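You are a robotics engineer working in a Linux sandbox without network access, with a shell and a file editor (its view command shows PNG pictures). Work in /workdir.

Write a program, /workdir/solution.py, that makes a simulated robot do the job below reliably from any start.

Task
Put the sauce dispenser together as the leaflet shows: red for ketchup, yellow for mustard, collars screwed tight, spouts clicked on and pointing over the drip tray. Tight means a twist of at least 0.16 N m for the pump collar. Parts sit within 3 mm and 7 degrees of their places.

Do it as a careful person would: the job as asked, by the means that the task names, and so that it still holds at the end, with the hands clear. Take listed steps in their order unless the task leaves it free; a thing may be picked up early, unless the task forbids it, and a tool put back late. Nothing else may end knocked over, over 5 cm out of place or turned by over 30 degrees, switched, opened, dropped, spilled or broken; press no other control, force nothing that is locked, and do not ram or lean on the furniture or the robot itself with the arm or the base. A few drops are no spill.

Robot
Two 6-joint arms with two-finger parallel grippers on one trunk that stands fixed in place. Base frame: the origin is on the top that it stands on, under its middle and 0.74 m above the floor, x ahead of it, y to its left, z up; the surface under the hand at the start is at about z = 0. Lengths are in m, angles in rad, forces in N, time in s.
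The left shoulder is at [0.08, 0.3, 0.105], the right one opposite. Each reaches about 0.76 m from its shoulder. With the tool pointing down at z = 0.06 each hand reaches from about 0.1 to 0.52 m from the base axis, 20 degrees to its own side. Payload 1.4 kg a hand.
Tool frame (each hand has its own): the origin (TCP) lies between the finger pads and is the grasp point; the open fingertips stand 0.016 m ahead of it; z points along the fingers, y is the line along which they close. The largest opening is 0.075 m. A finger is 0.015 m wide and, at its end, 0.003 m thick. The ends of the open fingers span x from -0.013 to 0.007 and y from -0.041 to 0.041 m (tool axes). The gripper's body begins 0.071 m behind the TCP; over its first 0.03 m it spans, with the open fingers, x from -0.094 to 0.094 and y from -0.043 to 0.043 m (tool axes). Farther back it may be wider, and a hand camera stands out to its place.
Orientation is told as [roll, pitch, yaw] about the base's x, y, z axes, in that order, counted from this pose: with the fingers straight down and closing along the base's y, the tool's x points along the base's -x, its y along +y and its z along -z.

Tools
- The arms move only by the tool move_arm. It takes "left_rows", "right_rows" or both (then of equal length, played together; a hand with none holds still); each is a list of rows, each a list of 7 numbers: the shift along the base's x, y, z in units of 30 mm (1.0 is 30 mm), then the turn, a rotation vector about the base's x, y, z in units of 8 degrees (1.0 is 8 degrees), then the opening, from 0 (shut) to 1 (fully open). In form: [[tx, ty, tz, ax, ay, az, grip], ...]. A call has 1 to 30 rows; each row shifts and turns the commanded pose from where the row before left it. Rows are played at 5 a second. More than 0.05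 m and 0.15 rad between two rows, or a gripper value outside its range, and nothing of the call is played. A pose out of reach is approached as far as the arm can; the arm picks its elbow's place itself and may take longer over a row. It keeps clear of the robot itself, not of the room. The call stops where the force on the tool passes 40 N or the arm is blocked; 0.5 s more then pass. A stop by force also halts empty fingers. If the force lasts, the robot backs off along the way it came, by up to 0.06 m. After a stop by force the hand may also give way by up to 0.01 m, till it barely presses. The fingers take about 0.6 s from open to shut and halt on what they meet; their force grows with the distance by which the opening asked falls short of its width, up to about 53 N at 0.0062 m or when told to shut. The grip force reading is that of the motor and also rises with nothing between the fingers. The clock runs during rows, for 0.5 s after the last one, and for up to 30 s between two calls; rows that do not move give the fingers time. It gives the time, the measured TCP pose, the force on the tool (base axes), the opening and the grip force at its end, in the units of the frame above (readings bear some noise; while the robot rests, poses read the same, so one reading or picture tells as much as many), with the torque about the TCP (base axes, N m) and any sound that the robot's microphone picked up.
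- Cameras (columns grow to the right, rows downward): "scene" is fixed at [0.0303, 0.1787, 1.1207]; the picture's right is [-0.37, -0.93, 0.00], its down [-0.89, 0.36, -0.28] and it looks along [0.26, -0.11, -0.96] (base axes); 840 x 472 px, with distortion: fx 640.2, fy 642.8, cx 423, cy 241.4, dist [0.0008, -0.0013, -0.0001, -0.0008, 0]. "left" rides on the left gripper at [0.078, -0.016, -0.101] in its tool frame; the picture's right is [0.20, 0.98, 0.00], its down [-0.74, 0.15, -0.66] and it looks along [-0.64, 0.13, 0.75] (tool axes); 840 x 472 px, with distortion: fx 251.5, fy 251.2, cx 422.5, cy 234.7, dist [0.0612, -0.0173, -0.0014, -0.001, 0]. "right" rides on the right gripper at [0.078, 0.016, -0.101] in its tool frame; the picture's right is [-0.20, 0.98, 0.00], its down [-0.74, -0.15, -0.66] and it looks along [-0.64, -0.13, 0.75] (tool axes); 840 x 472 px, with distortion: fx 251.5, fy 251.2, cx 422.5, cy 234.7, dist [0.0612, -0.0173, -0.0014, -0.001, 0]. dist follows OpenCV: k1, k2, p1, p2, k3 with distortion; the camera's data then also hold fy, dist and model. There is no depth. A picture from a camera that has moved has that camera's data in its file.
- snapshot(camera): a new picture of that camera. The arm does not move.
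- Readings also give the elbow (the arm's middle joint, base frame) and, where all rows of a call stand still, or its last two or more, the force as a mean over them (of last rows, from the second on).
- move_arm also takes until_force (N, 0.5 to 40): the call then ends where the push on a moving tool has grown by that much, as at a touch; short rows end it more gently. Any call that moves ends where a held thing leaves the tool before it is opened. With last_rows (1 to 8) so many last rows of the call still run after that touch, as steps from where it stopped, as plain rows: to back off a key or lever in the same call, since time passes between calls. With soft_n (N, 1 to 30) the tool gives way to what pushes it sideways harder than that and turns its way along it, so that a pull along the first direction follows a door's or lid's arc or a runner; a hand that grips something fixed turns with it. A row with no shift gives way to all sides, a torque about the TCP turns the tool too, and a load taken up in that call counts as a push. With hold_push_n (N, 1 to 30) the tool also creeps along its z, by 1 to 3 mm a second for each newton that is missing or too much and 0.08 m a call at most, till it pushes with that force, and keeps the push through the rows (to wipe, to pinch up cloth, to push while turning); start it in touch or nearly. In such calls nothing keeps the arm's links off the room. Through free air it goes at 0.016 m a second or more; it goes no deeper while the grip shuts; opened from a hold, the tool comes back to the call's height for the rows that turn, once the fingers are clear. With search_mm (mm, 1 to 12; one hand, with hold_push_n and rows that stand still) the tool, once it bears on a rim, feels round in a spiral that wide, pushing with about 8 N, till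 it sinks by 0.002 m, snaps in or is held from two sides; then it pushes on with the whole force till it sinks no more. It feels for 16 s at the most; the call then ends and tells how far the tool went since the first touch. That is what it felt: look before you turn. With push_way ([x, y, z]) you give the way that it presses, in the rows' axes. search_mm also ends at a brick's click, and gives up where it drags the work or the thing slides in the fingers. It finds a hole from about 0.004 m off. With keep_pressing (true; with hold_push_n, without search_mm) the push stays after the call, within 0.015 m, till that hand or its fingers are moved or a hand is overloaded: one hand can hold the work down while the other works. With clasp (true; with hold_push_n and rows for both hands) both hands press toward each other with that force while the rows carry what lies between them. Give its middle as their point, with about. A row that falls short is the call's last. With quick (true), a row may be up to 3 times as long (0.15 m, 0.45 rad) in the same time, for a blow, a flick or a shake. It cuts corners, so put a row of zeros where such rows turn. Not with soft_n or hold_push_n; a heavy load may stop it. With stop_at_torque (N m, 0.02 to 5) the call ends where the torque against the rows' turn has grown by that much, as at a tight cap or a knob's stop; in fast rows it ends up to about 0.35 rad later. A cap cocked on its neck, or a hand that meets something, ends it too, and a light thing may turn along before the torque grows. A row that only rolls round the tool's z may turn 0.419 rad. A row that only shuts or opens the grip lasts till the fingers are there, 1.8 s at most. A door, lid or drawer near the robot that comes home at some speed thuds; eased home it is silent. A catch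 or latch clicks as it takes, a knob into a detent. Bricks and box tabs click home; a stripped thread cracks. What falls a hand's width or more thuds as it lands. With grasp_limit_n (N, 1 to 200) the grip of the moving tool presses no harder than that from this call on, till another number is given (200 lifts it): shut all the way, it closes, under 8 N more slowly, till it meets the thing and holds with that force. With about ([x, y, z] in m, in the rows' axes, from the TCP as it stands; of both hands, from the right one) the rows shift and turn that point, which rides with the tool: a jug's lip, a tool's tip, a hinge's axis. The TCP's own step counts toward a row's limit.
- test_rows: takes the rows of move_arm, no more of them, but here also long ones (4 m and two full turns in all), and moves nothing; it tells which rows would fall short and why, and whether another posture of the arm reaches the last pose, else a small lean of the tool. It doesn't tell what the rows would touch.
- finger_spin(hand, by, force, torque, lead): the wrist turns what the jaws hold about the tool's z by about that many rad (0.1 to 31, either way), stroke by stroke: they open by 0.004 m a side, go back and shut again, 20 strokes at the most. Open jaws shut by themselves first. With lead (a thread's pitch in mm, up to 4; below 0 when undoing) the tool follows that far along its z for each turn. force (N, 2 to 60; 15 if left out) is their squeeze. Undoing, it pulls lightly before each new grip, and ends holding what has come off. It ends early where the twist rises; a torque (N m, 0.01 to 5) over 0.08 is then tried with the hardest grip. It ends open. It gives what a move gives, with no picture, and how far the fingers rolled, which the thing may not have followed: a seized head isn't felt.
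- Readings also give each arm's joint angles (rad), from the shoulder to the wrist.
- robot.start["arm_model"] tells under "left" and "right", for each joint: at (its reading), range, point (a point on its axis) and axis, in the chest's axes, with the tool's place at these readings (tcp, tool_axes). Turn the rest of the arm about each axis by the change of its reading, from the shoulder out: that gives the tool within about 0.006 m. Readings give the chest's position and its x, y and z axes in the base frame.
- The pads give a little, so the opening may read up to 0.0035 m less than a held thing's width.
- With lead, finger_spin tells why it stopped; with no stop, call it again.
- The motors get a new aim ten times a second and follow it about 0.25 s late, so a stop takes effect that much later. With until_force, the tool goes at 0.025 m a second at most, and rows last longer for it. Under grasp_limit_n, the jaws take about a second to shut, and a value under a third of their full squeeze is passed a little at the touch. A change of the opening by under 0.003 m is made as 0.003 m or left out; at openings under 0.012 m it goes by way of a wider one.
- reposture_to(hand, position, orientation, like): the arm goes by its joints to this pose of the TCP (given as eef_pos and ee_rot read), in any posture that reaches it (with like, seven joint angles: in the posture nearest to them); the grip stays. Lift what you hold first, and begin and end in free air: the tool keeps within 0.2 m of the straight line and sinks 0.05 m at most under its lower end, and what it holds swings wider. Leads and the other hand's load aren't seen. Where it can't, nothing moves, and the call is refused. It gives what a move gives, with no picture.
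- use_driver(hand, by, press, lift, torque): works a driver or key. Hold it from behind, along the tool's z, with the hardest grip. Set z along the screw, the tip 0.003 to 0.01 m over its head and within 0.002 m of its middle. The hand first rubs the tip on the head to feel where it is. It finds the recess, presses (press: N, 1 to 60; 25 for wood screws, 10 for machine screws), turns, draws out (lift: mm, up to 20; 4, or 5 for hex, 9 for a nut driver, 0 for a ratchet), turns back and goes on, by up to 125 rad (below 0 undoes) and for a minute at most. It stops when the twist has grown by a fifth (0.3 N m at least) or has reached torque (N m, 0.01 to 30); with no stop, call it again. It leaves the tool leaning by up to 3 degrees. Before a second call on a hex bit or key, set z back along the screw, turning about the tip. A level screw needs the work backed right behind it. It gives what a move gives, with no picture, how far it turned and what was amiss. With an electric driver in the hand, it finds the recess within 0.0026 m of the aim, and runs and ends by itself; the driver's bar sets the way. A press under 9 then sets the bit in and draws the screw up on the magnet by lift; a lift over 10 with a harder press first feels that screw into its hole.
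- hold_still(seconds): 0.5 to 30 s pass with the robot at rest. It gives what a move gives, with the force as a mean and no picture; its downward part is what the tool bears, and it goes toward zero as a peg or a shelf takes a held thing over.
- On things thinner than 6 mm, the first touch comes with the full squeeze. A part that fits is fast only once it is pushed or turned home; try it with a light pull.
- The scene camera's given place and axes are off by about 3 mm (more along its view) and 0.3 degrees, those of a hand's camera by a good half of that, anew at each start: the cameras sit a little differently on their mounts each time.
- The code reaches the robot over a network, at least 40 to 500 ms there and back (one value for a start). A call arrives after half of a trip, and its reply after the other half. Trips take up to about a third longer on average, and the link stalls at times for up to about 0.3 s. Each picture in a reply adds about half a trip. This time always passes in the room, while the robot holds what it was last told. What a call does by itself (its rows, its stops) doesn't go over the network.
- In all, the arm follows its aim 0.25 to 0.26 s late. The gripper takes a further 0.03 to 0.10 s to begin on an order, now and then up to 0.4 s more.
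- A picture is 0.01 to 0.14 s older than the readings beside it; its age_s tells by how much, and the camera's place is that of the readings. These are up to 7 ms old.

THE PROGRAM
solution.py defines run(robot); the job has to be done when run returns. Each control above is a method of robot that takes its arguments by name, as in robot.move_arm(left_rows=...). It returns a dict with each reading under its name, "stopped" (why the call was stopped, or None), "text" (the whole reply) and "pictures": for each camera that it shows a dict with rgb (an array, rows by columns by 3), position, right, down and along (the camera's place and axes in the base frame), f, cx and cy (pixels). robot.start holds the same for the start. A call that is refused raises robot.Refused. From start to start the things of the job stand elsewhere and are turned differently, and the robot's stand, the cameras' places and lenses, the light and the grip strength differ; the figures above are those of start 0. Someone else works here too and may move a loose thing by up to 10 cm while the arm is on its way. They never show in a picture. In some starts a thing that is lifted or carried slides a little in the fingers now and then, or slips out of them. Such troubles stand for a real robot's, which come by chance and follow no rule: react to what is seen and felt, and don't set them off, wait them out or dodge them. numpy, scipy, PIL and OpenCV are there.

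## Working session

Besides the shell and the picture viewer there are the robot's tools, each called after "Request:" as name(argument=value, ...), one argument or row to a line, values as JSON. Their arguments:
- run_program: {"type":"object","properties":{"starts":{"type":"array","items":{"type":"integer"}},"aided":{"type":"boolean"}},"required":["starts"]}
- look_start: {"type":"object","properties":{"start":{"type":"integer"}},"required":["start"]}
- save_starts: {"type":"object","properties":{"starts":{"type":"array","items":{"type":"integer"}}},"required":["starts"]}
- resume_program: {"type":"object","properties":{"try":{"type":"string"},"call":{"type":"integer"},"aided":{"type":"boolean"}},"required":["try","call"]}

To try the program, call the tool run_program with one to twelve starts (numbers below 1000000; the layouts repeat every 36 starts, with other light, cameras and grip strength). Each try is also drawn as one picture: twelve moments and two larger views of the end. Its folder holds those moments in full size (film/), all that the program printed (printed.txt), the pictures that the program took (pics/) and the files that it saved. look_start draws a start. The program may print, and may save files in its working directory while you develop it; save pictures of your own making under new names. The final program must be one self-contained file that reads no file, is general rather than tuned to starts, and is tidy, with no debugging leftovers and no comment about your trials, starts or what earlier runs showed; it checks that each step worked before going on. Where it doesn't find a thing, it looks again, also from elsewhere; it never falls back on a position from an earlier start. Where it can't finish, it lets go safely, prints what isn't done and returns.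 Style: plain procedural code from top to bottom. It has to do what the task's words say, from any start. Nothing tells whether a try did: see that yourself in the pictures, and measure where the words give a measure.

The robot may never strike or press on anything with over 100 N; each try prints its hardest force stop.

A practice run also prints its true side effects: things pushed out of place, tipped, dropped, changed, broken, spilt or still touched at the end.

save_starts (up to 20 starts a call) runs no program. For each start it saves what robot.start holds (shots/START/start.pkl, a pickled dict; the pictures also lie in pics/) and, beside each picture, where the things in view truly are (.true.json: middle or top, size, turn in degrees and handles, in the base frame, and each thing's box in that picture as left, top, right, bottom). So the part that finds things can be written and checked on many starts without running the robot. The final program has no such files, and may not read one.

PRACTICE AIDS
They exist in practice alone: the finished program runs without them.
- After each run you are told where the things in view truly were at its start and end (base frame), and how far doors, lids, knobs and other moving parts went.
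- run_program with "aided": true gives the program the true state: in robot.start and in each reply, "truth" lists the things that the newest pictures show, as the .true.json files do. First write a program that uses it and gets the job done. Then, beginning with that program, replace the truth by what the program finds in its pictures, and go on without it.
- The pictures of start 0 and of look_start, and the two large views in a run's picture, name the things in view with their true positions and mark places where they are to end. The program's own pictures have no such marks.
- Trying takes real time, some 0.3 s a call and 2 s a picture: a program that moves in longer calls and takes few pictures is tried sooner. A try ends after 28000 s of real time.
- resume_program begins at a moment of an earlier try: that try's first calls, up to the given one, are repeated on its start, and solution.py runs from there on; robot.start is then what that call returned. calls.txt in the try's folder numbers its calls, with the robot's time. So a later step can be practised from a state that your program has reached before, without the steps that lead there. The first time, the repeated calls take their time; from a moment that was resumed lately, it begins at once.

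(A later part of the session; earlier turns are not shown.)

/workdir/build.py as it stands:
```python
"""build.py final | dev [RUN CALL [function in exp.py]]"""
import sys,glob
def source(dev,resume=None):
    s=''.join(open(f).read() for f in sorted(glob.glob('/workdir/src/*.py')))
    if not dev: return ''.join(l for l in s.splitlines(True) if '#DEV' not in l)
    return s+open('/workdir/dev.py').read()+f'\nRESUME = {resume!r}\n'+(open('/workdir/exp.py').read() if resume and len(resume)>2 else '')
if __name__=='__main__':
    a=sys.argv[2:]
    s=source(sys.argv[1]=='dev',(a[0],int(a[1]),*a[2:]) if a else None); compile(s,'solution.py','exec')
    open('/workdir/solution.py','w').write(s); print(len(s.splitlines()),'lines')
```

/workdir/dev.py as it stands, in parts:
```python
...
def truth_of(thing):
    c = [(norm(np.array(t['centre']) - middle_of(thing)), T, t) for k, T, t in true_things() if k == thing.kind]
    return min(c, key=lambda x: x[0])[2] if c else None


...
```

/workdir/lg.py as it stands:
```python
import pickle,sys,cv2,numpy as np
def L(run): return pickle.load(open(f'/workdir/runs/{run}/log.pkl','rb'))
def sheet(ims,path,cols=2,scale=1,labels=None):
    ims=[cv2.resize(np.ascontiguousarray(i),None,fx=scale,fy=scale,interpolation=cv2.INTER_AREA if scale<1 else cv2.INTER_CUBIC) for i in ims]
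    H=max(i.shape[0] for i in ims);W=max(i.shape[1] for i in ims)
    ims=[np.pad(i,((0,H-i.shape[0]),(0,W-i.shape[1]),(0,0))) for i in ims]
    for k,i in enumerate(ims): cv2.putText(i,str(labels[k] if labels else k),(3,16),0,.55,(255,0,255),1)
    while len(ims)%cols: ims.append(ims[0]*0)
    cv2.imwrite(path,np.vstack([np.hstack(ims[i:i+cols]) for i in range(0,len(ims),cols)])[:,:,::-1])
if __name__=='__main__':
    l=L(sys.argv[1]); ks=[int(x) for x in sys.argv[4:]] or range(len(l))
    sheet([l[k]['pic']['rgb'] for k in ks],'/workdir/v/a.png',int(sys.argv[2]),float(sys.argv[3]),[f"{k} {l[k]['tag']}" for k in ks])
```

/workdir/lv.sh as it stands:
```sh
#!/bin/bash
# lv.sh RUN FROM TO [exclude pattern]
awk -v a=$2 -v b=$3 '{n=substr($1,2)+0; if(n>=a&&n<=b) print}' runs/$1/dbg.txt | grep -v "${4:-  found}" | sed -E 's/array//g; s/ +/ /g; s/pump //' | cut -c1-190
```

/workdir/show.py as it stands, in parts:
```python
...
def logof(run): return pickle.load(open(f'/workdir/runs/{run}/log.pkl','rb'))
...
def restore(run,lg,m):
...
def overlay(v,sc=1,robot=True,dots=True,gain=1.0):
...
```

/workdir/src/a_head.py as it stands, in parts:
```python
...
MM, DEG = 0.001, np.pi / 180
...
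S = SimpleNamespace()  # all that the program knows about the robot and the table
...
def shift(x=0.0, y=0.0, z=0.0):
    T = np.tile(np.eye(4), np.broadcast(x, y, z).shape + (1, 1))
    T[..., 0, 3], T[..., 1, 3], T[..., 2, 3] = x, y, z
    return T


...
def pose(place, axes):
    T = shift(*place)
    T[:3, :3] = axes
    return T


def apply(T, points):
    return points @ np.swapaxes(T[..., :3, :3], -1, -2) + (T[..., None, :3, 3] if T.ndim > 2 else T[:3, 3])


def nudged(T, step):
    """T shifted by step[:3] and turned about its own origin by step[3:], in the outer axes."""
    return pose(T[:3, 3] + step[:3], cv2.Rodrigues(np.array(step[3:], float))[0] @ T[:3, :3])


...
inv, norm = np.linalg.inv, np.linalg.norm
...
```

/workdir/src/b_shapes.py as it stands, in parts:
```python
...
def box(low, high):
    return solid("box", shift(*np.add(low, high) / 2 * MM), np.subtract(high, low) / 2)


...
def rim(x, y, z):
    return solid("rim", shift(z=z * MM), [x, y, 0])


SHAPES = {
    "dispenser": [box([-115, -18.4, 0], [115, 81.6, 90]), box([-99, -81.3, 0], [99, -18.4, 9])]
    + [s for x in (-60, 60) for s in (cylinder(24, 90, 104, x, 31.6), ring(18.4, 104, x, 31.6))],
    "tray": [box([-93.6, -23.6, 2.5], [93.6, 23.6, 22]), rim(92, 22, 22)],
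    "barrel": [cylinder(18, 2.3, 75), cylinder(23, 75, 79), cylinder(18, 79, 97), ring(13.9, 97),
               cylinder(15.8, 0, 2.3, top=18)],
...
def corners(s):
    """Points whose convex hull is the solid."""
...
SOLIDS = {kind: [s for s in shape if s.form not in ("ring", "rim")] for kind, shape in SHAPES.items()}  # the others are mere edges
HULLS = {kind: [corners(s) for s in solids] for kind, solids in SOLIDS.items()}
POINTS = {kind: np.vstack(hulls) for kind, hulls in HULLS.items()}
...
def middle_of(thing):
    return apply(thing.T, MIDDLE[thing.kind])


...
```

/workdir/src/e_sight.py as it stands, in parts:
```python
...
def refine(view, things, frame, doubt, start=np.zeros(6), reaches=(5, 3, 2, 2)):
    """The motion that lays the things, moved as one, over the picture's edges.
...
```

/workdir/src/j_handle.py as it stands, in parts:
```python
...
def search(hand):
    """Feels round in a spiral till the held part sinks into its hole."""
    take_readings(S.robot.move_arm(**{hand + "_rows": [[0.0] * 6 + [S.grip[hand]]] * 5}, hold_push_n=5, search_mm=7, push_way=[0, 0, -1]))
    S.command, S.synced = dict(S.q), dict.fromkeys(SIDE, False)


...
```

View /workdir/v/a.png

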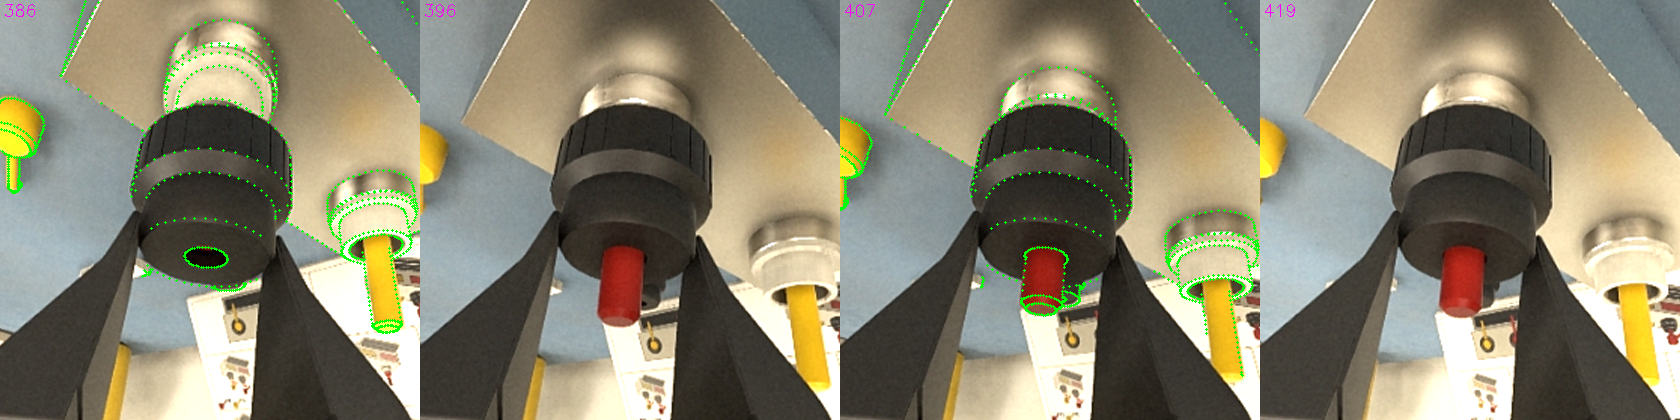

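```bash
cd /workdir && for s in 10 1 5 6 8 9 21; do echo == $s; grep -A30 "PICK tray" runs/022_start$s/dbg.txt | grep "PICK tray\|slid \|      (\|sunk\|seated\|lined" | head -11 | sed -E 's/\[[0-9]+ [0-9]+s\] +//; s/array//g; s/ +/ /g; s/bear.*(rel|\(.drip)/\1/; s/.drip tray., //' | cut -c1-120 | awk -v s=$s 's==10||s==1||/PICK|seated|lined/'; done; python3 - <<'E'
import re,glob
for f in sorted(glob.glob('/workdir/runs/022_*/dbg.txt')):
    kind=None; out=[]
    for l in open(f):
        m=re.search(r'PICK (\w+) (\w+) \S+ tilt (\d+) (\d+)',l)
        if m: kind=m[1]; out.append(f'\n {l.split()[0]} {kind[:4]} {m[2][0]}{m[4]}') if kind in('spring',) else 0
        if kind not in('spring',): continue
        m=re.search(r'lined (\d+) (\d+) .* rel \(array\(\[(.*?)\]\), (\d+)',l)
        if m: out.append('rel '+m[3].replace(' ','')+'/'+m[4])
        m=re.search(r'sunk (True|False) \[.*?\] \[(.*?)\] \[(.*?)\]',l)
        if m: out.append(f"{m[1][0]}({','.join('%.1f'%float(x) for x in m[3].split())})")
        m=re.search(r'searched (True|False) \[(.*?)\] (.*)',l)
        if m: out.append(f"S{m[1][0]}({','.join('%.1f'%float(x) for x in m[2].split())})")
        m=re.search(r'mouth (\S+)',l)
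        if m: out.append('m'+m[1])
    if out: print(f[-20:-8],*out)
E
```

```text
== 10
PICK tray left 2.33 tilt 0 0 at [0.518 0.191] to [0.301 0.103 0.005] 
lined 1 1 0.6 rel (([ 0.2, -1.6, -4.4]), 6)
sunk [49.7, 47.2, 46.6, 41.8, 41.6, 38.1] [7.237 2.077 4.726] (([ -4.5, 0.2, -21.1]), 6)
slid [-6.049 -2.786 7.513 6.319 -1.937 0.001] [-4.3, 0.9, -0.2]
(([ 1.2, -2.1, -5.3]), 7) ([0.307, 0.108, 0.025], -178.0, 7, [0.011, 0.039])
slid [-3.944 -2.855 5.615 0.828 -0.154 -0.086] [-0.6, 2.3, 3.7]
(([ 0.5, -2.4, -5.2]), 2) ([0.305, 0.107, 0.023], -178.0, 2, [0.011, 0.034])
slid [-2.402 -0.879 6.347 0.141 0.977 -0.264] [4.9, -0.5, 5.3]
(([ 1. , -2.8, -3.4]), 1) ([0.303, 0.105, 0.022], -178.0, 1, [0.011, 0.034])
seated 0.8 [-0.487 0.838 1.792 -0.567 -0.947 0.249] ([0.303, 0.104, 0.019], -178.0, 9, [0.004, 0.033])
lined 1 2 0.9 rel (([-0.9, -0.3, 0.4]), 0)
== 1
PICK tray left 2.19 tilt 12 12 at [0.487 0.209] to [ 0.205 -0.103 0.005] 
lined 2 5 0.6 rel (([-0.7, -1.7, 1.7]), 8)
sunk [46.8, 42.5, 42.4, 37.8, 37.7, 37.0] [-3.18 4.593 12.038] (([-1. , 0.3, -7.8]), 8)
slid [ 1.856 -0.829 9.948 6.772 1.753 0.401] [-4.0, 7.3, -0.6]
(([ 0.2, -1.3, 0.8]), 9) ([0.208, -0.103, 0.021], 4.0, 9, [0.004, 0.039])
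slid [ 1.455 -1.709 5.553 0.37 -0.36 0.054] [1.0, -5.7, 4.6]
(([-0.5, -2.8, 0.6]), 2) ([0.208, -0.101, 0.017], 4.0, 2, [0.004, 0.029])
slid [-0.623 -3.482 4.369 -1.102 0.067 -0.211] [2.8, -5.4, 4.3]
(([-1.7, -2.4, 1.8]), 1) ([0.207, -0.103, 0.015], 3.0, 1, [0.004, 0.027])
seated 0.78 [ 0.172 -0.212 -0.18 -0.143 -0.489 0.471] ([0.207, -0.102, 0.015], 4.0, 0, [0.004, 0.026])
lined 2 4 0.8 rel (([-1.1, -0.5, 1.3]), 1)
== 5
PICK tray left 1.68 tilt 12 12 at [0.485 0.364] to [0.323 0.014 0.005] 
lined 7 32 1.8 rel (([-0.7, -0.1, 1.1]), 3)
seated 0.9 [-1.265 -0.585 -0.158 0.479 -0.708 -0.008] ([0.322, 0.013, 0.015], 91.0, 0, [0.004, 0.026])
lined 1 2 0.8 rel (([ 0.1, -0.4, 0.2]), 1)
== 6
PICK tray left 1.59 tilt 0 0 at [0.405 0.357] to [0.239 0.099 0.005] 
lined 1 4 1.1 rel (([ 1.2, -1.1, -3.6]), 7)
seated 0.73 [ 0.001 -0.699 -1.251 0.534 -0.46 0.345] ([0.242, 0.101, 0.015], -173.0, 0, [0.004, 0.026])
lined 3 7 0.7 rel (([0. , 0.6, 0.6]), 1)
== 8
PICK tray left 1.88 tilt 24 24 at [0.592 0.481] to [0.291 0.107 0.005] 
lined 2 6 0.8 rel (([-0.4, 0.8, 1.5]), 6)
seated 0.9 [-0.402 0.436 -0.116 -0.14 0.305 -0.491] ([0.293, 0.107, 0.015], 176.0, 0, [0.004, 0.026])
lined 1 4 0.5 rel (([-0.7, 0.2, 0.7]), 1)
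== 9
PICK tray left 2.24 tilt 12 12 at [0.567 0.317] to [0.358 0.005 0.005] 
lined 1 3 0.9 rel (([ 2.2, 0.8, -4.1]), 7)
seated 0.9 [ 0.783 -0.248 -0.76 -0.495 -0.325 -0.047] ([0.356, 0.005, 0.015], 14.0, 0, [0.004, 0.026])
lined 1 2 0.9 rel (([ 0.9, -0.1, -1.2]), 1)
== 21
PICK tray left 1.71 tilt 0 0 at [0.469 0.403] to [0.266 0.069 0.005] 
lined 2 6 0.8 rel (([ 0.1, -2. , -5.6]), 4)
seated 0.87 [ 0.268 -0.16 0.353 0.777 0.042 0.21 ] ([0.266, 0.069, 0.015], 89.0, 0, [0.004, 0.026])
lined 1 1 0.7 rel (([ 0.8, -1. , -1. ]), 0)
s/022_start1 
 [230 spri l12 rel 0.2,-0.2,0.1/1 F(0.1,0.2,-5.4) ST(1.4,-0.9,-23.9) m0.75 
 [281 spri r45 
 [290 spri l35 rel -2.8,2.2,1.3/1 F(-0.2,0.5,2.1) SF(4.9,-4.1,0.1) rel -2.7,2.9,1.1/3 T(-0.6,1.4,-9.4) m0.8
/022_start10 
 [217 spri l24 rel 1.1,-0.6,-0.7/0 F(-0.3,0.0,-1.2) ST(3.6,0.7,-28.6) m0.81 
 [252 spri r45 rel -15.,-24.1,3.1/0 F(0.2,-0.2,2.0) ST(7.7,12.0,-20.7) m0.78
/022_start21 
 [221 spri l24 rel -0.9,-0.2,0.3/1 T(0.7,0.0,-8.1) m0.8 
 [254 spri l24 rel 1.5,-0.7,-1.5/1 F(0.0,-0.5,-1.8) ST(0.6,-3.0,-23.6) m0.83
s/022_start6 
 [235 spri r24 rel 0.4,0.3,0.6/1 T(0.7,0.7,-13.0) m0.75 
 [272 spri l35 rel 0.,-0.1,0.2/2 T(0.1,-0.7,-7.1) m0.85
s/022_start8 
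 [269 spri l24 rel 0.1,1.7,2.4/1 F(0.2,0.1,1.9) SF(1.9,-1.4,1.5) rel 0.6,1.6,2.2/2 T(-0.7,0.3,-4.9) m0.79 
 [337 spri r24 rel -0.7,-1.7,0.7/1 F(0.2,-0.5,1.2) SF(3.0,2.6,0.1) rel 1.2,0.,0.6/0 F(-0.9,-1.2,0.2) ST(-0.9,1.6,-21.0) m0.84
s/022_start9 
 [225 spri l24 rel 1.6,0.2,-0.4/1 T(0.8,-1.0,-7.5) m0.83 
 [263 spri l24 rel -0.8,0.5,-0.2/2 T(0.7,-0.4,-10.5) m0.84
```

```bash
cd /workdir && for s in 10 6 9 21 1 5 8; do echo == $s; sed -n '/PICK tray/,/sunk/p' runs/022_start$s/dbg.txt | grep "lifted\|slid?\|lined\|loose" | tail -n 6| sed -E 's/ [0-9]+s\] +/ /; s/array//g; s/ +/ /g; s/bear.*held/held/' | cut -c1-130 ; done; python3 - <<'E'
import sys; sys.path.insert(0,'/workdir')
from show import *
ims=[];lb=[]
for run,tag in (('022_start10','held'),('022_start10','hover'),('022_start10','seated'),('022_start21','seated')):
    lg=logof(run); m=[m for m in lg['views'] if m['tag']==tag][0]
    ims.append(overlay(restore(run,lg,m),1,False,True,1.8)); lb.append(f"{run} {tag} {m['n']}")
sheet(ims,'/workdir/v/a.png',2,1,lb)
E
```

```text
== 10
[53 loose tray 0.55 0.8 [-2.802 1.226 0. ] err [-3.7 1.8 1.2 -0.5]
[56 loose tray 0.55 0.74 [-0.545 -1.437 0. ] err [-4.2 0.3 1.3 -0.5]
[60 slid? 0.78 0.85 [-0.015 -0.094 0.273 -0.218 -0.202 -0.056]
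[60 lifted 2.0 held 0.13 0.78 [-0.629 0.358 -5.569 -0.986 0.846 -0.472] err [-2.5 -0.1 -4.6 -1. ]
[67 lined 1 1 0.6 held 0.73 0.77 [-0.999 -0.045 -6.146 -0.017 -0.74 0.367] rel (([ 0.2, -1.6, -4.4]), 6)
== 6
[53 loose tray 0.56 0.66 [-5.321 0.821 0. ] err [-6.9 1. 1.3 -1. ]
[57 loose tray 0.6 0.53 [-1.397 0.995 0. ] err [-8.3 2. 1.3 -1. ]
[61 slid? 0.75 0.79 [-0.041 0.068 0.132 0.184 -0.001 0.007]
[61 lifted 2.1 held 0.20 0.75 [-0.348 -0.517 -6.197 1.159 0.639 -0.149] err [-7.2 1.1 -4.7 -0.8]
[63 slid? 0.61 0.8 [ 0.421 -0.289 -1.908 -0.32 -1.338 -0.044]
[71 lined 1 4 1.1 held 0.80 0.86 [ 0.04 -0.063 0.668 -1.046 1.781 -0.105] rel (([ 1.2, -1.1, -3.6]), 7)
== 9
[53 loose tray 0.66 0.66 [ 0.457 -1.31 0. ] err [ 1.7 -2.1 1.3 0.3]
[56 loose tray 0.62 0.74 [ 0.802 -2.565 -0. ] err [ 2.5 -4.7 1.3 0.4]
[64 slid? 0.72 0.81 [-0.113 0.227 0.296 0.25 -0.463 0.129]
[64 lifted 1.9 held 0.24 0.72 [-0.571 0.328 -4.875 0.998 0.307 0.393] err [ 3.2 -4.3 -4.4 0.9]
[66 slid? 0.59 0.69 [-0.594 -0.182 -3.107 -0.321 1.771 -0.329]
[73 lined 1 3 0.9 held 0.71 0.71 [-0.105 0.034 0.204 -0.403 -0.104 -0.126] rel (([ 2.2, 0.8, -4.1]), 7)
== 21
[53 loose tray 0.71 0.79 [-2.749 -1.242 0. ] err [-2.9 -0.8 1.2 -0.5]
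[56 loose tray 0.69 0.67 [ 0.233 -1.022 0. ] err [-2.7 -1.8 1.3 -0.1]
[60 slid? 0.84 0.88 [0.019 0.127 0.122 0.177 0.192 0.171]
[60 lifted 2.2 held 0.42 0.84 [ 0.861 -0.356 -8.443 2.37 -1.453 0.066] err [-1.5 -1.3 -7.2 0.5]
[73 lined 2 6 0.8 held 0.85 0.75 [ 0.008 0.055 -0.007 1.886 -0.56 0.166] rel (([ 0.1, -2. , -5.6]), 4)
== 1
[53 loose tray 0.67 0.75 [-2.955 0.911 0. ] err [-4.8 -0.1 1.3 -0.6]
[56 loose tray 0.64 0.62 [-0.679 -0.916 0. ] err [-5.5 -1. 1.3 -0.1]
[60 lifted 1.9 held 0.19 0.65 [-0.022 -0.762 -0.685 -0.068 0.959 -0.214] err [-4.8 -0.5 -0.3 -0.2]
[72 lined 2 5 0.6 held 0.69 0.76 [-0.237 0.297 -0.081 0.15 0.082 0.014] rel (([-0.7, -1.7, 1.7]), 8)
== 5
[63 slid? 0.59 0.67 [-0.299 0.009 -0.049 0.2 0.619 0.011]
[63 lifted 2.1 held 0.19 0.54 [-1.129 0.066 0.727 2.241 0.026 -0.18 ] err [-2. 4.2 2.4 -0.2]
[65 slid? 0.47 0.71 [-0.677 0.542 -0.895 1.959 0.537 0.013]
[68 slid? 0.47 0.69 [-0.347 0.775 -0.136 1.232 0.716 0.24 ]
[68 slid? 0.69 0.77 [-0.074 0.473 -0.224 0.645 0.472 0.219]
[109 lined 7 32 1.8 held 0.67 0.70 [ 0.118 -0.113 -0.186 0.406 0.333 0.13 ] rel (([-0.7, -0.1, 1.1]), 3)
== 8
[53 loose tray 0.67 0.74 [-4.238 4.142 0. ] err [-2.6 4.6 1.3 -0.6]
[59 loose tray 0.63 0.73 [ 0.362 -1.82 0. ] err [-2.2 2.8 1.3 -0.6]
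[68 lifted 2.0 held 0.63 0.69 [ 0.073 0.092 -0.182 0.564 -0.518 0.359] err [-1.3 3.4 1.4 -0.3]
[70 slid? 0.62 0.77 [-0.853 -0.308 -0.185 -0.276 0.614 -0.454]
[81 lined 2 6 0.8 held 0.68 0.67 [ 0.05 0.046 -0.187 -0.126 0.08 -0.029] rel (([-0.4, 0.8, 1.5]), 6)
```

View /workdir/v/a.png

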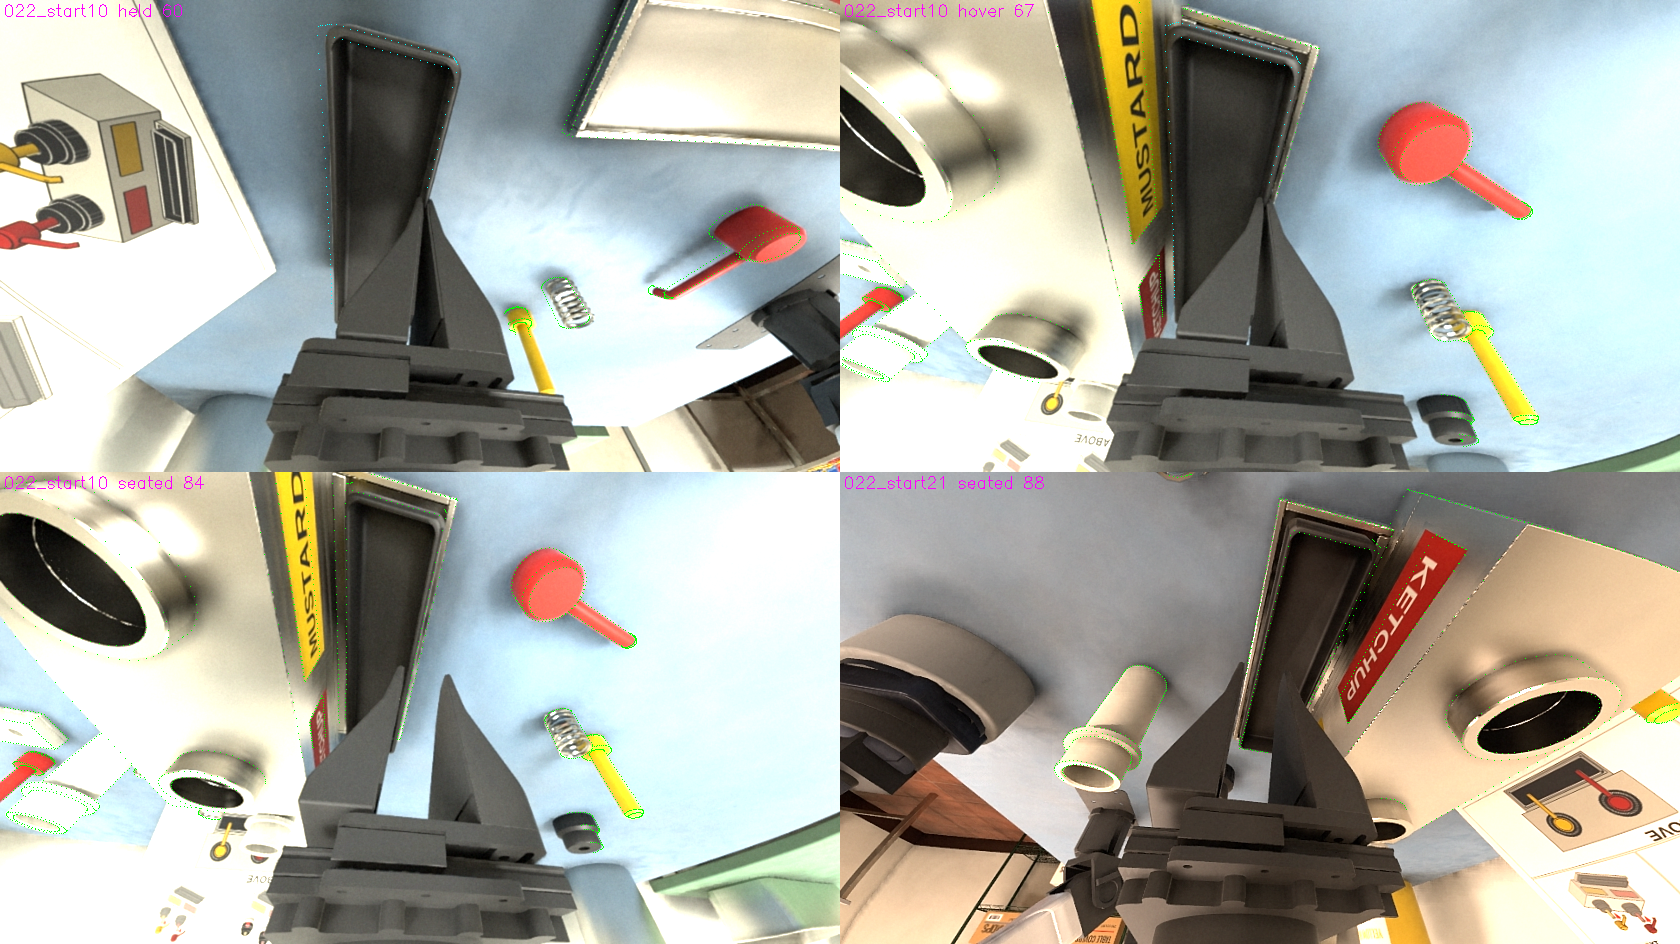

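```bash
cd /workdir && python3 - <<'E'
import sys; sys.path.insert(0,'/workdir')
from show import *
ims=[];lb=[]
for run,tag,k in (('022_start10','held',0),('022_start21','held',0),('022_start8','held',0),('022_start10','loose',0)):
    lg=logof(run); m=[m for m in lg['views'] if m['tag']==tag][k]
    v=restore(run,lg,m); v.rgb=(255*(v.rgb/255.)**.55).astype(np.uint8)
    ims.append(overlay(v,3,False,True,1.0)[0:900,900:1450]); lb.append(f"{run} {tag} {m['n']}")
print([t for t in m['truth'] if 'tray' in t['name']])
sheet(ims,'/workdir/v/a.png',4,.85,lb)
E
```

```text
[{'name': 'drip tray', 'centre': [0.519, 0.19, 0.011], 'size': [0.188, 0.048, 0.022], 'yaw': -96.0, 'tilt': 0, 'foot_top_z': [0.0, 0.022]}]
```

View /workdir/v/a.png

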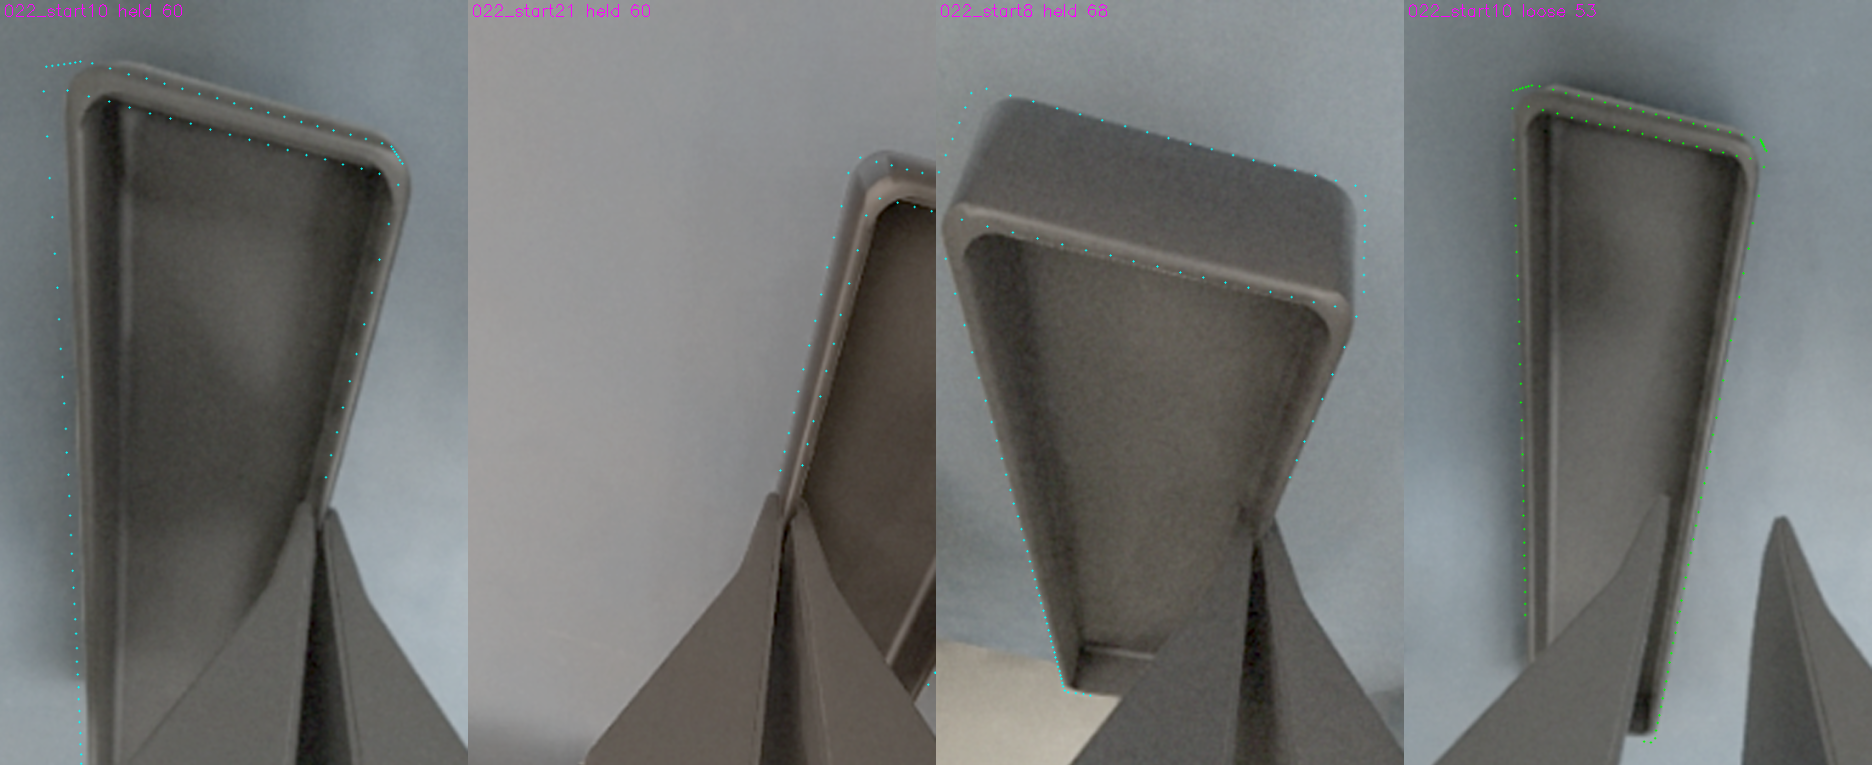

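```bash
cd /workdir && cat hv.py cp.py | head -70
```

```text
"""Collects the picks of some runs, with the true in-hand place."""
from cp import *
import copy
D.out=open('/dev/null','w')
def picks(runs,kinds):
  out=[]
  for run in runs:
    lg=logof(run); V=lg['views']; calls=[c for c in lg['calls'] if isinstance(c[2],dict)]; n0=first_n(run)
    for i,m in enumerate(V):
        if m['tag'] not in('held','high') or V[i-1]['tag']!='loose' or i+1>=len(V): continue
        hand=m['camera']; nxt=[x for x in V[i:i+3] if x['tag']=='high']
        if not nxt: continue
        th=[t for t in m['things'] if t.state=='held'][0]
        if th.kind not in kinds: continue
        vl=restore(run,lg,V[i-1]); g=[c for c in calls[V[i-1]['n']-n0:m['n']-n0] if 'grasp_limit_n' in c[1]][0]
        tool=tool_at(hand,solve_joints(hand,read_pose(g[2],hand)))
        lo=min((t for t in S.things if t.kind==th.kind),key=lambda t:norm(t.T[:2,3]-tool[:2,3])); nom=inv(tool)@lo.T
        c=np.array([0,0,{'tray':.019,'barrel':.091,'spring':.032,'plunger':.068,'collar':.034,'spout':.014,'ball':.0095}[th.kind]])
        y=apply(nom,c)[1]; nom=shift(y=(np.sign(y)*.023 if th.kind=='tray' and abs(y)<.04 else 0 if th.kind!='tray' else y)-y)@nom
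        loose_=SimpleNamespace(v=vl,things=S.things,t=lo,slack=S.slack[hand],tool=tool,m=V[i-1],m0=V[i-2])
        vh=restore(run,lg,nxt[0]); S.held[hand]=t=[t for t in S.things if t.state=='held'][0]
        toolh=vh.T@inv(nudged(S.mount[hand],S.calibration[hand][9:]))
        p=np.array(truth_of(t)['centre']); dc=np.array(truth_of(S.dispenser)['centre'])
        true=apply(inv(toolh),middle_of(S.dispenser)+p-dc); used=inv(toolh)@t.T
        v=restore(run,lg,m); toolv=v.T@inv(nudged(S.mount[hand],S.calibration[hand][9:])); t=[t for t in S.things if t.state=='held'][0]
        out.append(SimpleNamespace(run=run,n=m['n'],m=m,mh=nxt[0],hand=hand,v=v,things=S.things,t=t,tool=toolv,nom=nom,used=used,y=y,true=true,loose=loose_,cam=apply(inv(toolv),v.T[:3,3]),tilt=np.arccos(-toolv[2,2])/DEG))
  return out
CENTRE={'tray':11,'barrel':48.5,'spring':20,'plunger':40,'collar':20,'ball':9.5}
def err(p,ih):
    c=np.array([0,0,CENTRE[p.t.kind]])*MM if p.t.kind!='spout' else np.array([0,-.035,.015])
    e=apply(ih,c)-p.true; ray=p.true-p.cam; ray/=norm(ray); a=np.cross([0,1,0],ray); a/=norm(a)
    return np.array([e@ray,e@a,e@np.cross(ray,a)])/MM
from show import *
def at(run,n=None,upto=None):
    """State at checkpoint n (last if None), with readings of call upto."""
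    lg=logof(run); pts=lg['points']; p=pts[-1] if n is None else [p for p in pts if p[0]==n][0]
    vars(S).update(p[2]); set_room(np.unpackbits(p[2]['room']).reshape(MAP_SIZE)>0)
    calls=[c for c in lg['calls'] if isinstance(c[2],dict)]
    n0=first_n(run); take_readings([c for c in calls[:(upto or p[0])-n0+1] if 'left_ee_rot' in c[2]][-1][2]); S.robot=None
    return lg,p[1]
def first_n(run):
    lg=logof(run); calls=[c for c in lg['calls'] if isinstance(c[2],dict)]
    for i,c in enumerate(calls):
        if c[0]=='snapshot': return list(c[2]['pictures'].values())[0]['rgb']-i
def roomimg(sc=4):
    h=(S.room==0).sum(2); im=cv2.applyColorMap((h*7).astype(np.uint8),cv2.COLORMAP_JET)[:,:,::-1].copy(); im[h==0]=255
    im=cv2.resize(im[::-1,::-1],None,fx=sc,fy=sc,interpolation=0)
    px=lambda p:(int((0.9-p[1])/CELL*sc-sc/2),int((1.0-p[0])/CELL*sc-sc/2))
    for t in S.things:
        cv2.polylines(im,[cv2.convexHull(np.array([px(p) for p in apply(t.T,POINTS[t.kind])]))],True,(0,0,0),1)
    for hd in SIDE:
        c,r=arm_balls(hd,S.q[hd],hand_balls(hd,S.opening[hd]))
        for a,b in zip(c,r): cv2.circle(im,px(a),int(b/CELL*sc),(255,0,255),1)
    return im
def trace(run,hand,a,b):
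    lg=logof(run); calls=[c for c in lg['calls'] if isinstance(c[2],dict)]; n0=first_n(run); q0=None
    for n in range(a,b+1):
        c=calls[n-n0]
        if hand+'_ee_rot' not in c[2]: print(n,c[0]); continue
        q=solve_joints(hand,read_pose(c[2],hand))
        print(n,c[0][:4],((q-q0)*1e3).round(0) if q0 is not None else q,np.round(np.multiply(c[2][hand+'_eef_pos'],1e3),1),c[2][hand+'_force'],c[2][hand+'_torque'],c[2]['stopped'] or ''); q0=q
```

```bash
cd /workdir && cat > t.py <<'E'
from hv import *
import show
G=sys.modules['show'].__dict__
def setshape(sh):
    SHAPES['tray']=sh; SOLIDS['tray']=sh[:1]; HULLS['tray']=[corners(sh[0])]; POINTS['tray']=np.vstack(HULLS['tray'])
items=[]
for run in [f'022_start{s}' for s in (1,5,6,8,9,10,21)]+[f'021_start{s}' for s in (1,5,6,8,9,10,21)]:
    lg=logof(run)
    ms=[m for m in lg['views'] if m['tag'] in('high','hover') and any(t.state=='held' and t.kind=='tray' for t in m['things'])][:2]
    for m in ms:
        v=restore(run,lg,m); t=[t for t in S.things if t.state=='held'][0]
        if not hasattr(t,'may_lie'): t.may_lie=False
        true=middle_of(S.dispenser)+np.array(truth_of(t)['centre'])-truth_of(S.dispenser)['centre']
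        T=shift(*(true-apply(t.T,np.array([0,0,.011]))))@t.T
        items.append((v,S.things,t,T,v.T@inv(nudged(S.mount[v.camera],S.calibration[v.camera][9:]))))
print(len(items))
for l,w,z0,z1,il,iw in ((93.6,23.6,2.5,22,92,22),(93.6,23.2,2.5,22,92,22),(93.6,23.6,2.5,22,91,21),(93.6,23.6,2.5,21.3,91.5,21.5),(93.3,23.3,2.5,21.3,91.5,21.5),(93.3,23.3,4,21.3,91.5,21.5),(93,23,2.5,22,91.5,21.5),(93.6,23.6,1,21.3,91.5,21.5)):
    setshape([box([-l,-w,z0],[l,w,z1]),rim(il,iw,z1)]); E=[];M=[]
    for v,things,t,T,tool in items:
        S.things=things; t.T=T
        mo,ma=refine(v,[t],pose(tool[:3,3],T[:3,:3]),[3,1.5,4,2,2,1],reaches=(7,4,2,2,2))
        c=apply(T,np.array([0,0,.011])); E.append((apply(mo,c)-c)/MM); M.append(ma)
    E=np.array(E); print(l,w,z0,z1,il,iw,'z',E[:,2].mean().round(1),E[:,2].std().round(1),'xy',norm(E[:,:2],axis=1).mean().round(1),'match',np.mean(M).round(3))
E
python3 t.py
```

```text
28
93.6 23.6 2.5 22 92 22 z 0.2 1.3 xy 0.8 match 0.751
93.6 23.2 2.5 22 92 22 z 0.6 1.3 xy 0.8 match 0.759
93.6 23.6 2.5 22 91 21 z 0.6 1.2 xy 0.9 match 0.763
93.6 23.6 2.5 21.3 91.5 21.5 z 0.7 1.3 xy 0.8 match 0.746
93.3 23.3 2.5 21.3 91.5 21.5 z 0.9 1.0 xy 0.8 match 0.747
93.3 23.3 4 21.3 91.5 21.5 z 0.9 1.0 xy 1.1 match 0.759
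93 23 2.5 22 91.5 21.5 z 0.8 1.1 xy 1.1 match 0.769
93.6 23.6 1 21.3 91.5 21.5 z 0.5 1.3 xy 0.8 match 0.765
```

```bash
cd /workdir && bash lv.sh 022_start10 250 290 | cut -c1-200; python3 - <<'E'
import sys; sys.path.insert(0,'/workdir')
from show import *
ims=[];lb=[]
run='022_start10'; lg=logof(run)
for m in [m for m in lg['views'] if 252<m['n']<290][-5:][:4]:
    ims.append(overlay(restore(run,lg,m),1,False,True,1.2)); lb.append(f"{m['tag']} {m['n']}")
sheet(ims,'/workdir/v/a.png',2,1,lb)
E
```

```text
[251 380s] mouth 0.81 bear 0.80 [-0.613 -0.767 -0.262 0.161 0.266 -0.245]
[251 380s] DONE spring red
[252 380s] PICK spring right 1.98 tilt 45 45 at [ 0.56 -0.068] to [0.243 0.018 0.108] 
[257 392s] loose spring 0.24 0.68 [-10.877 -2.312 0. ] err [-9.9 -1.3 0. ]
[262 398s] loose spring 0.22 0.55 [-2.396 0.216 0. ] err [-12.3 -1.1 0. ]
[265 402s] miss [ 0.096 0.566 -1.15 ]
[268 405s] refit spring [0.48 0.7 0.44 0.69 0.56 0.5 0.68 0.68 0.62]
[268 405s] lifted 24.9 held 0.37 0.70 [-8.105 -1.858 16.685 -0.13 0.738 -0.01 ] err [-20.4 -2.6 17.2]
[270 410s] refit spring [0.31 0.43 0.55 0.34 0.52 0.54 0.63 0.6 0.36]
[270 410s] slid? 0.4 0.63 [ -5.385 -9.637 -15.562 -0.032 -0.107 -0.001]
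[270 410s] high bear 0.77 [-2.084 0.388 1.202 0.288 0.324 -0.159] held 0.40 0.63 [ -5.428 -9.624 -15.561 -0.032 -0.107 -0.001] rel (([-14.5, -23.6, 2.9]), 1) aim [0. 0. 0.]
[278 418s] lined 1 4 0.7 bear 0.80 [-1.828 0.378 1.077 0.21 0.306 -0.25 ] held 0.40 0.63 [ -5.428 -9.624 -15.561 -0.032 -0.107 -0.001] rel (([-15. , -24.1, 3.1]), 0)
[282 423s] sunk False [166.7, 166.6, 165.7] [1.062 2.395 2.03 ] [ 0.235 -0.151 2.03 ]
[283 423s] NOTE move_arm stopped in row 5 (right hand): it sank and bears again, or is held from two sides; the commanded pose is now the measured one the right tool went since the first tou
[283 429s] searched True [ 7.655 12.029 -20.677] (([ -8.1, -12.9, -21.7]), 0)
[283 429s] lowered [ 7.655 12.029 -2.677] [0.4, 0.6, 1.2]
[284 429s] NOTE move_arm None heard: thud
[287 433s] mouth 0.78 bear 0.82 [-1.483 -0.093 0.763 0.382 0.218 -0.344]
[287 433s] DONE spring yellow
[288 433s] PICK plunger right 1.44 tilt 24 24 at [ 0.546 -0.263] to [0.363 0.021 0.097] 
```

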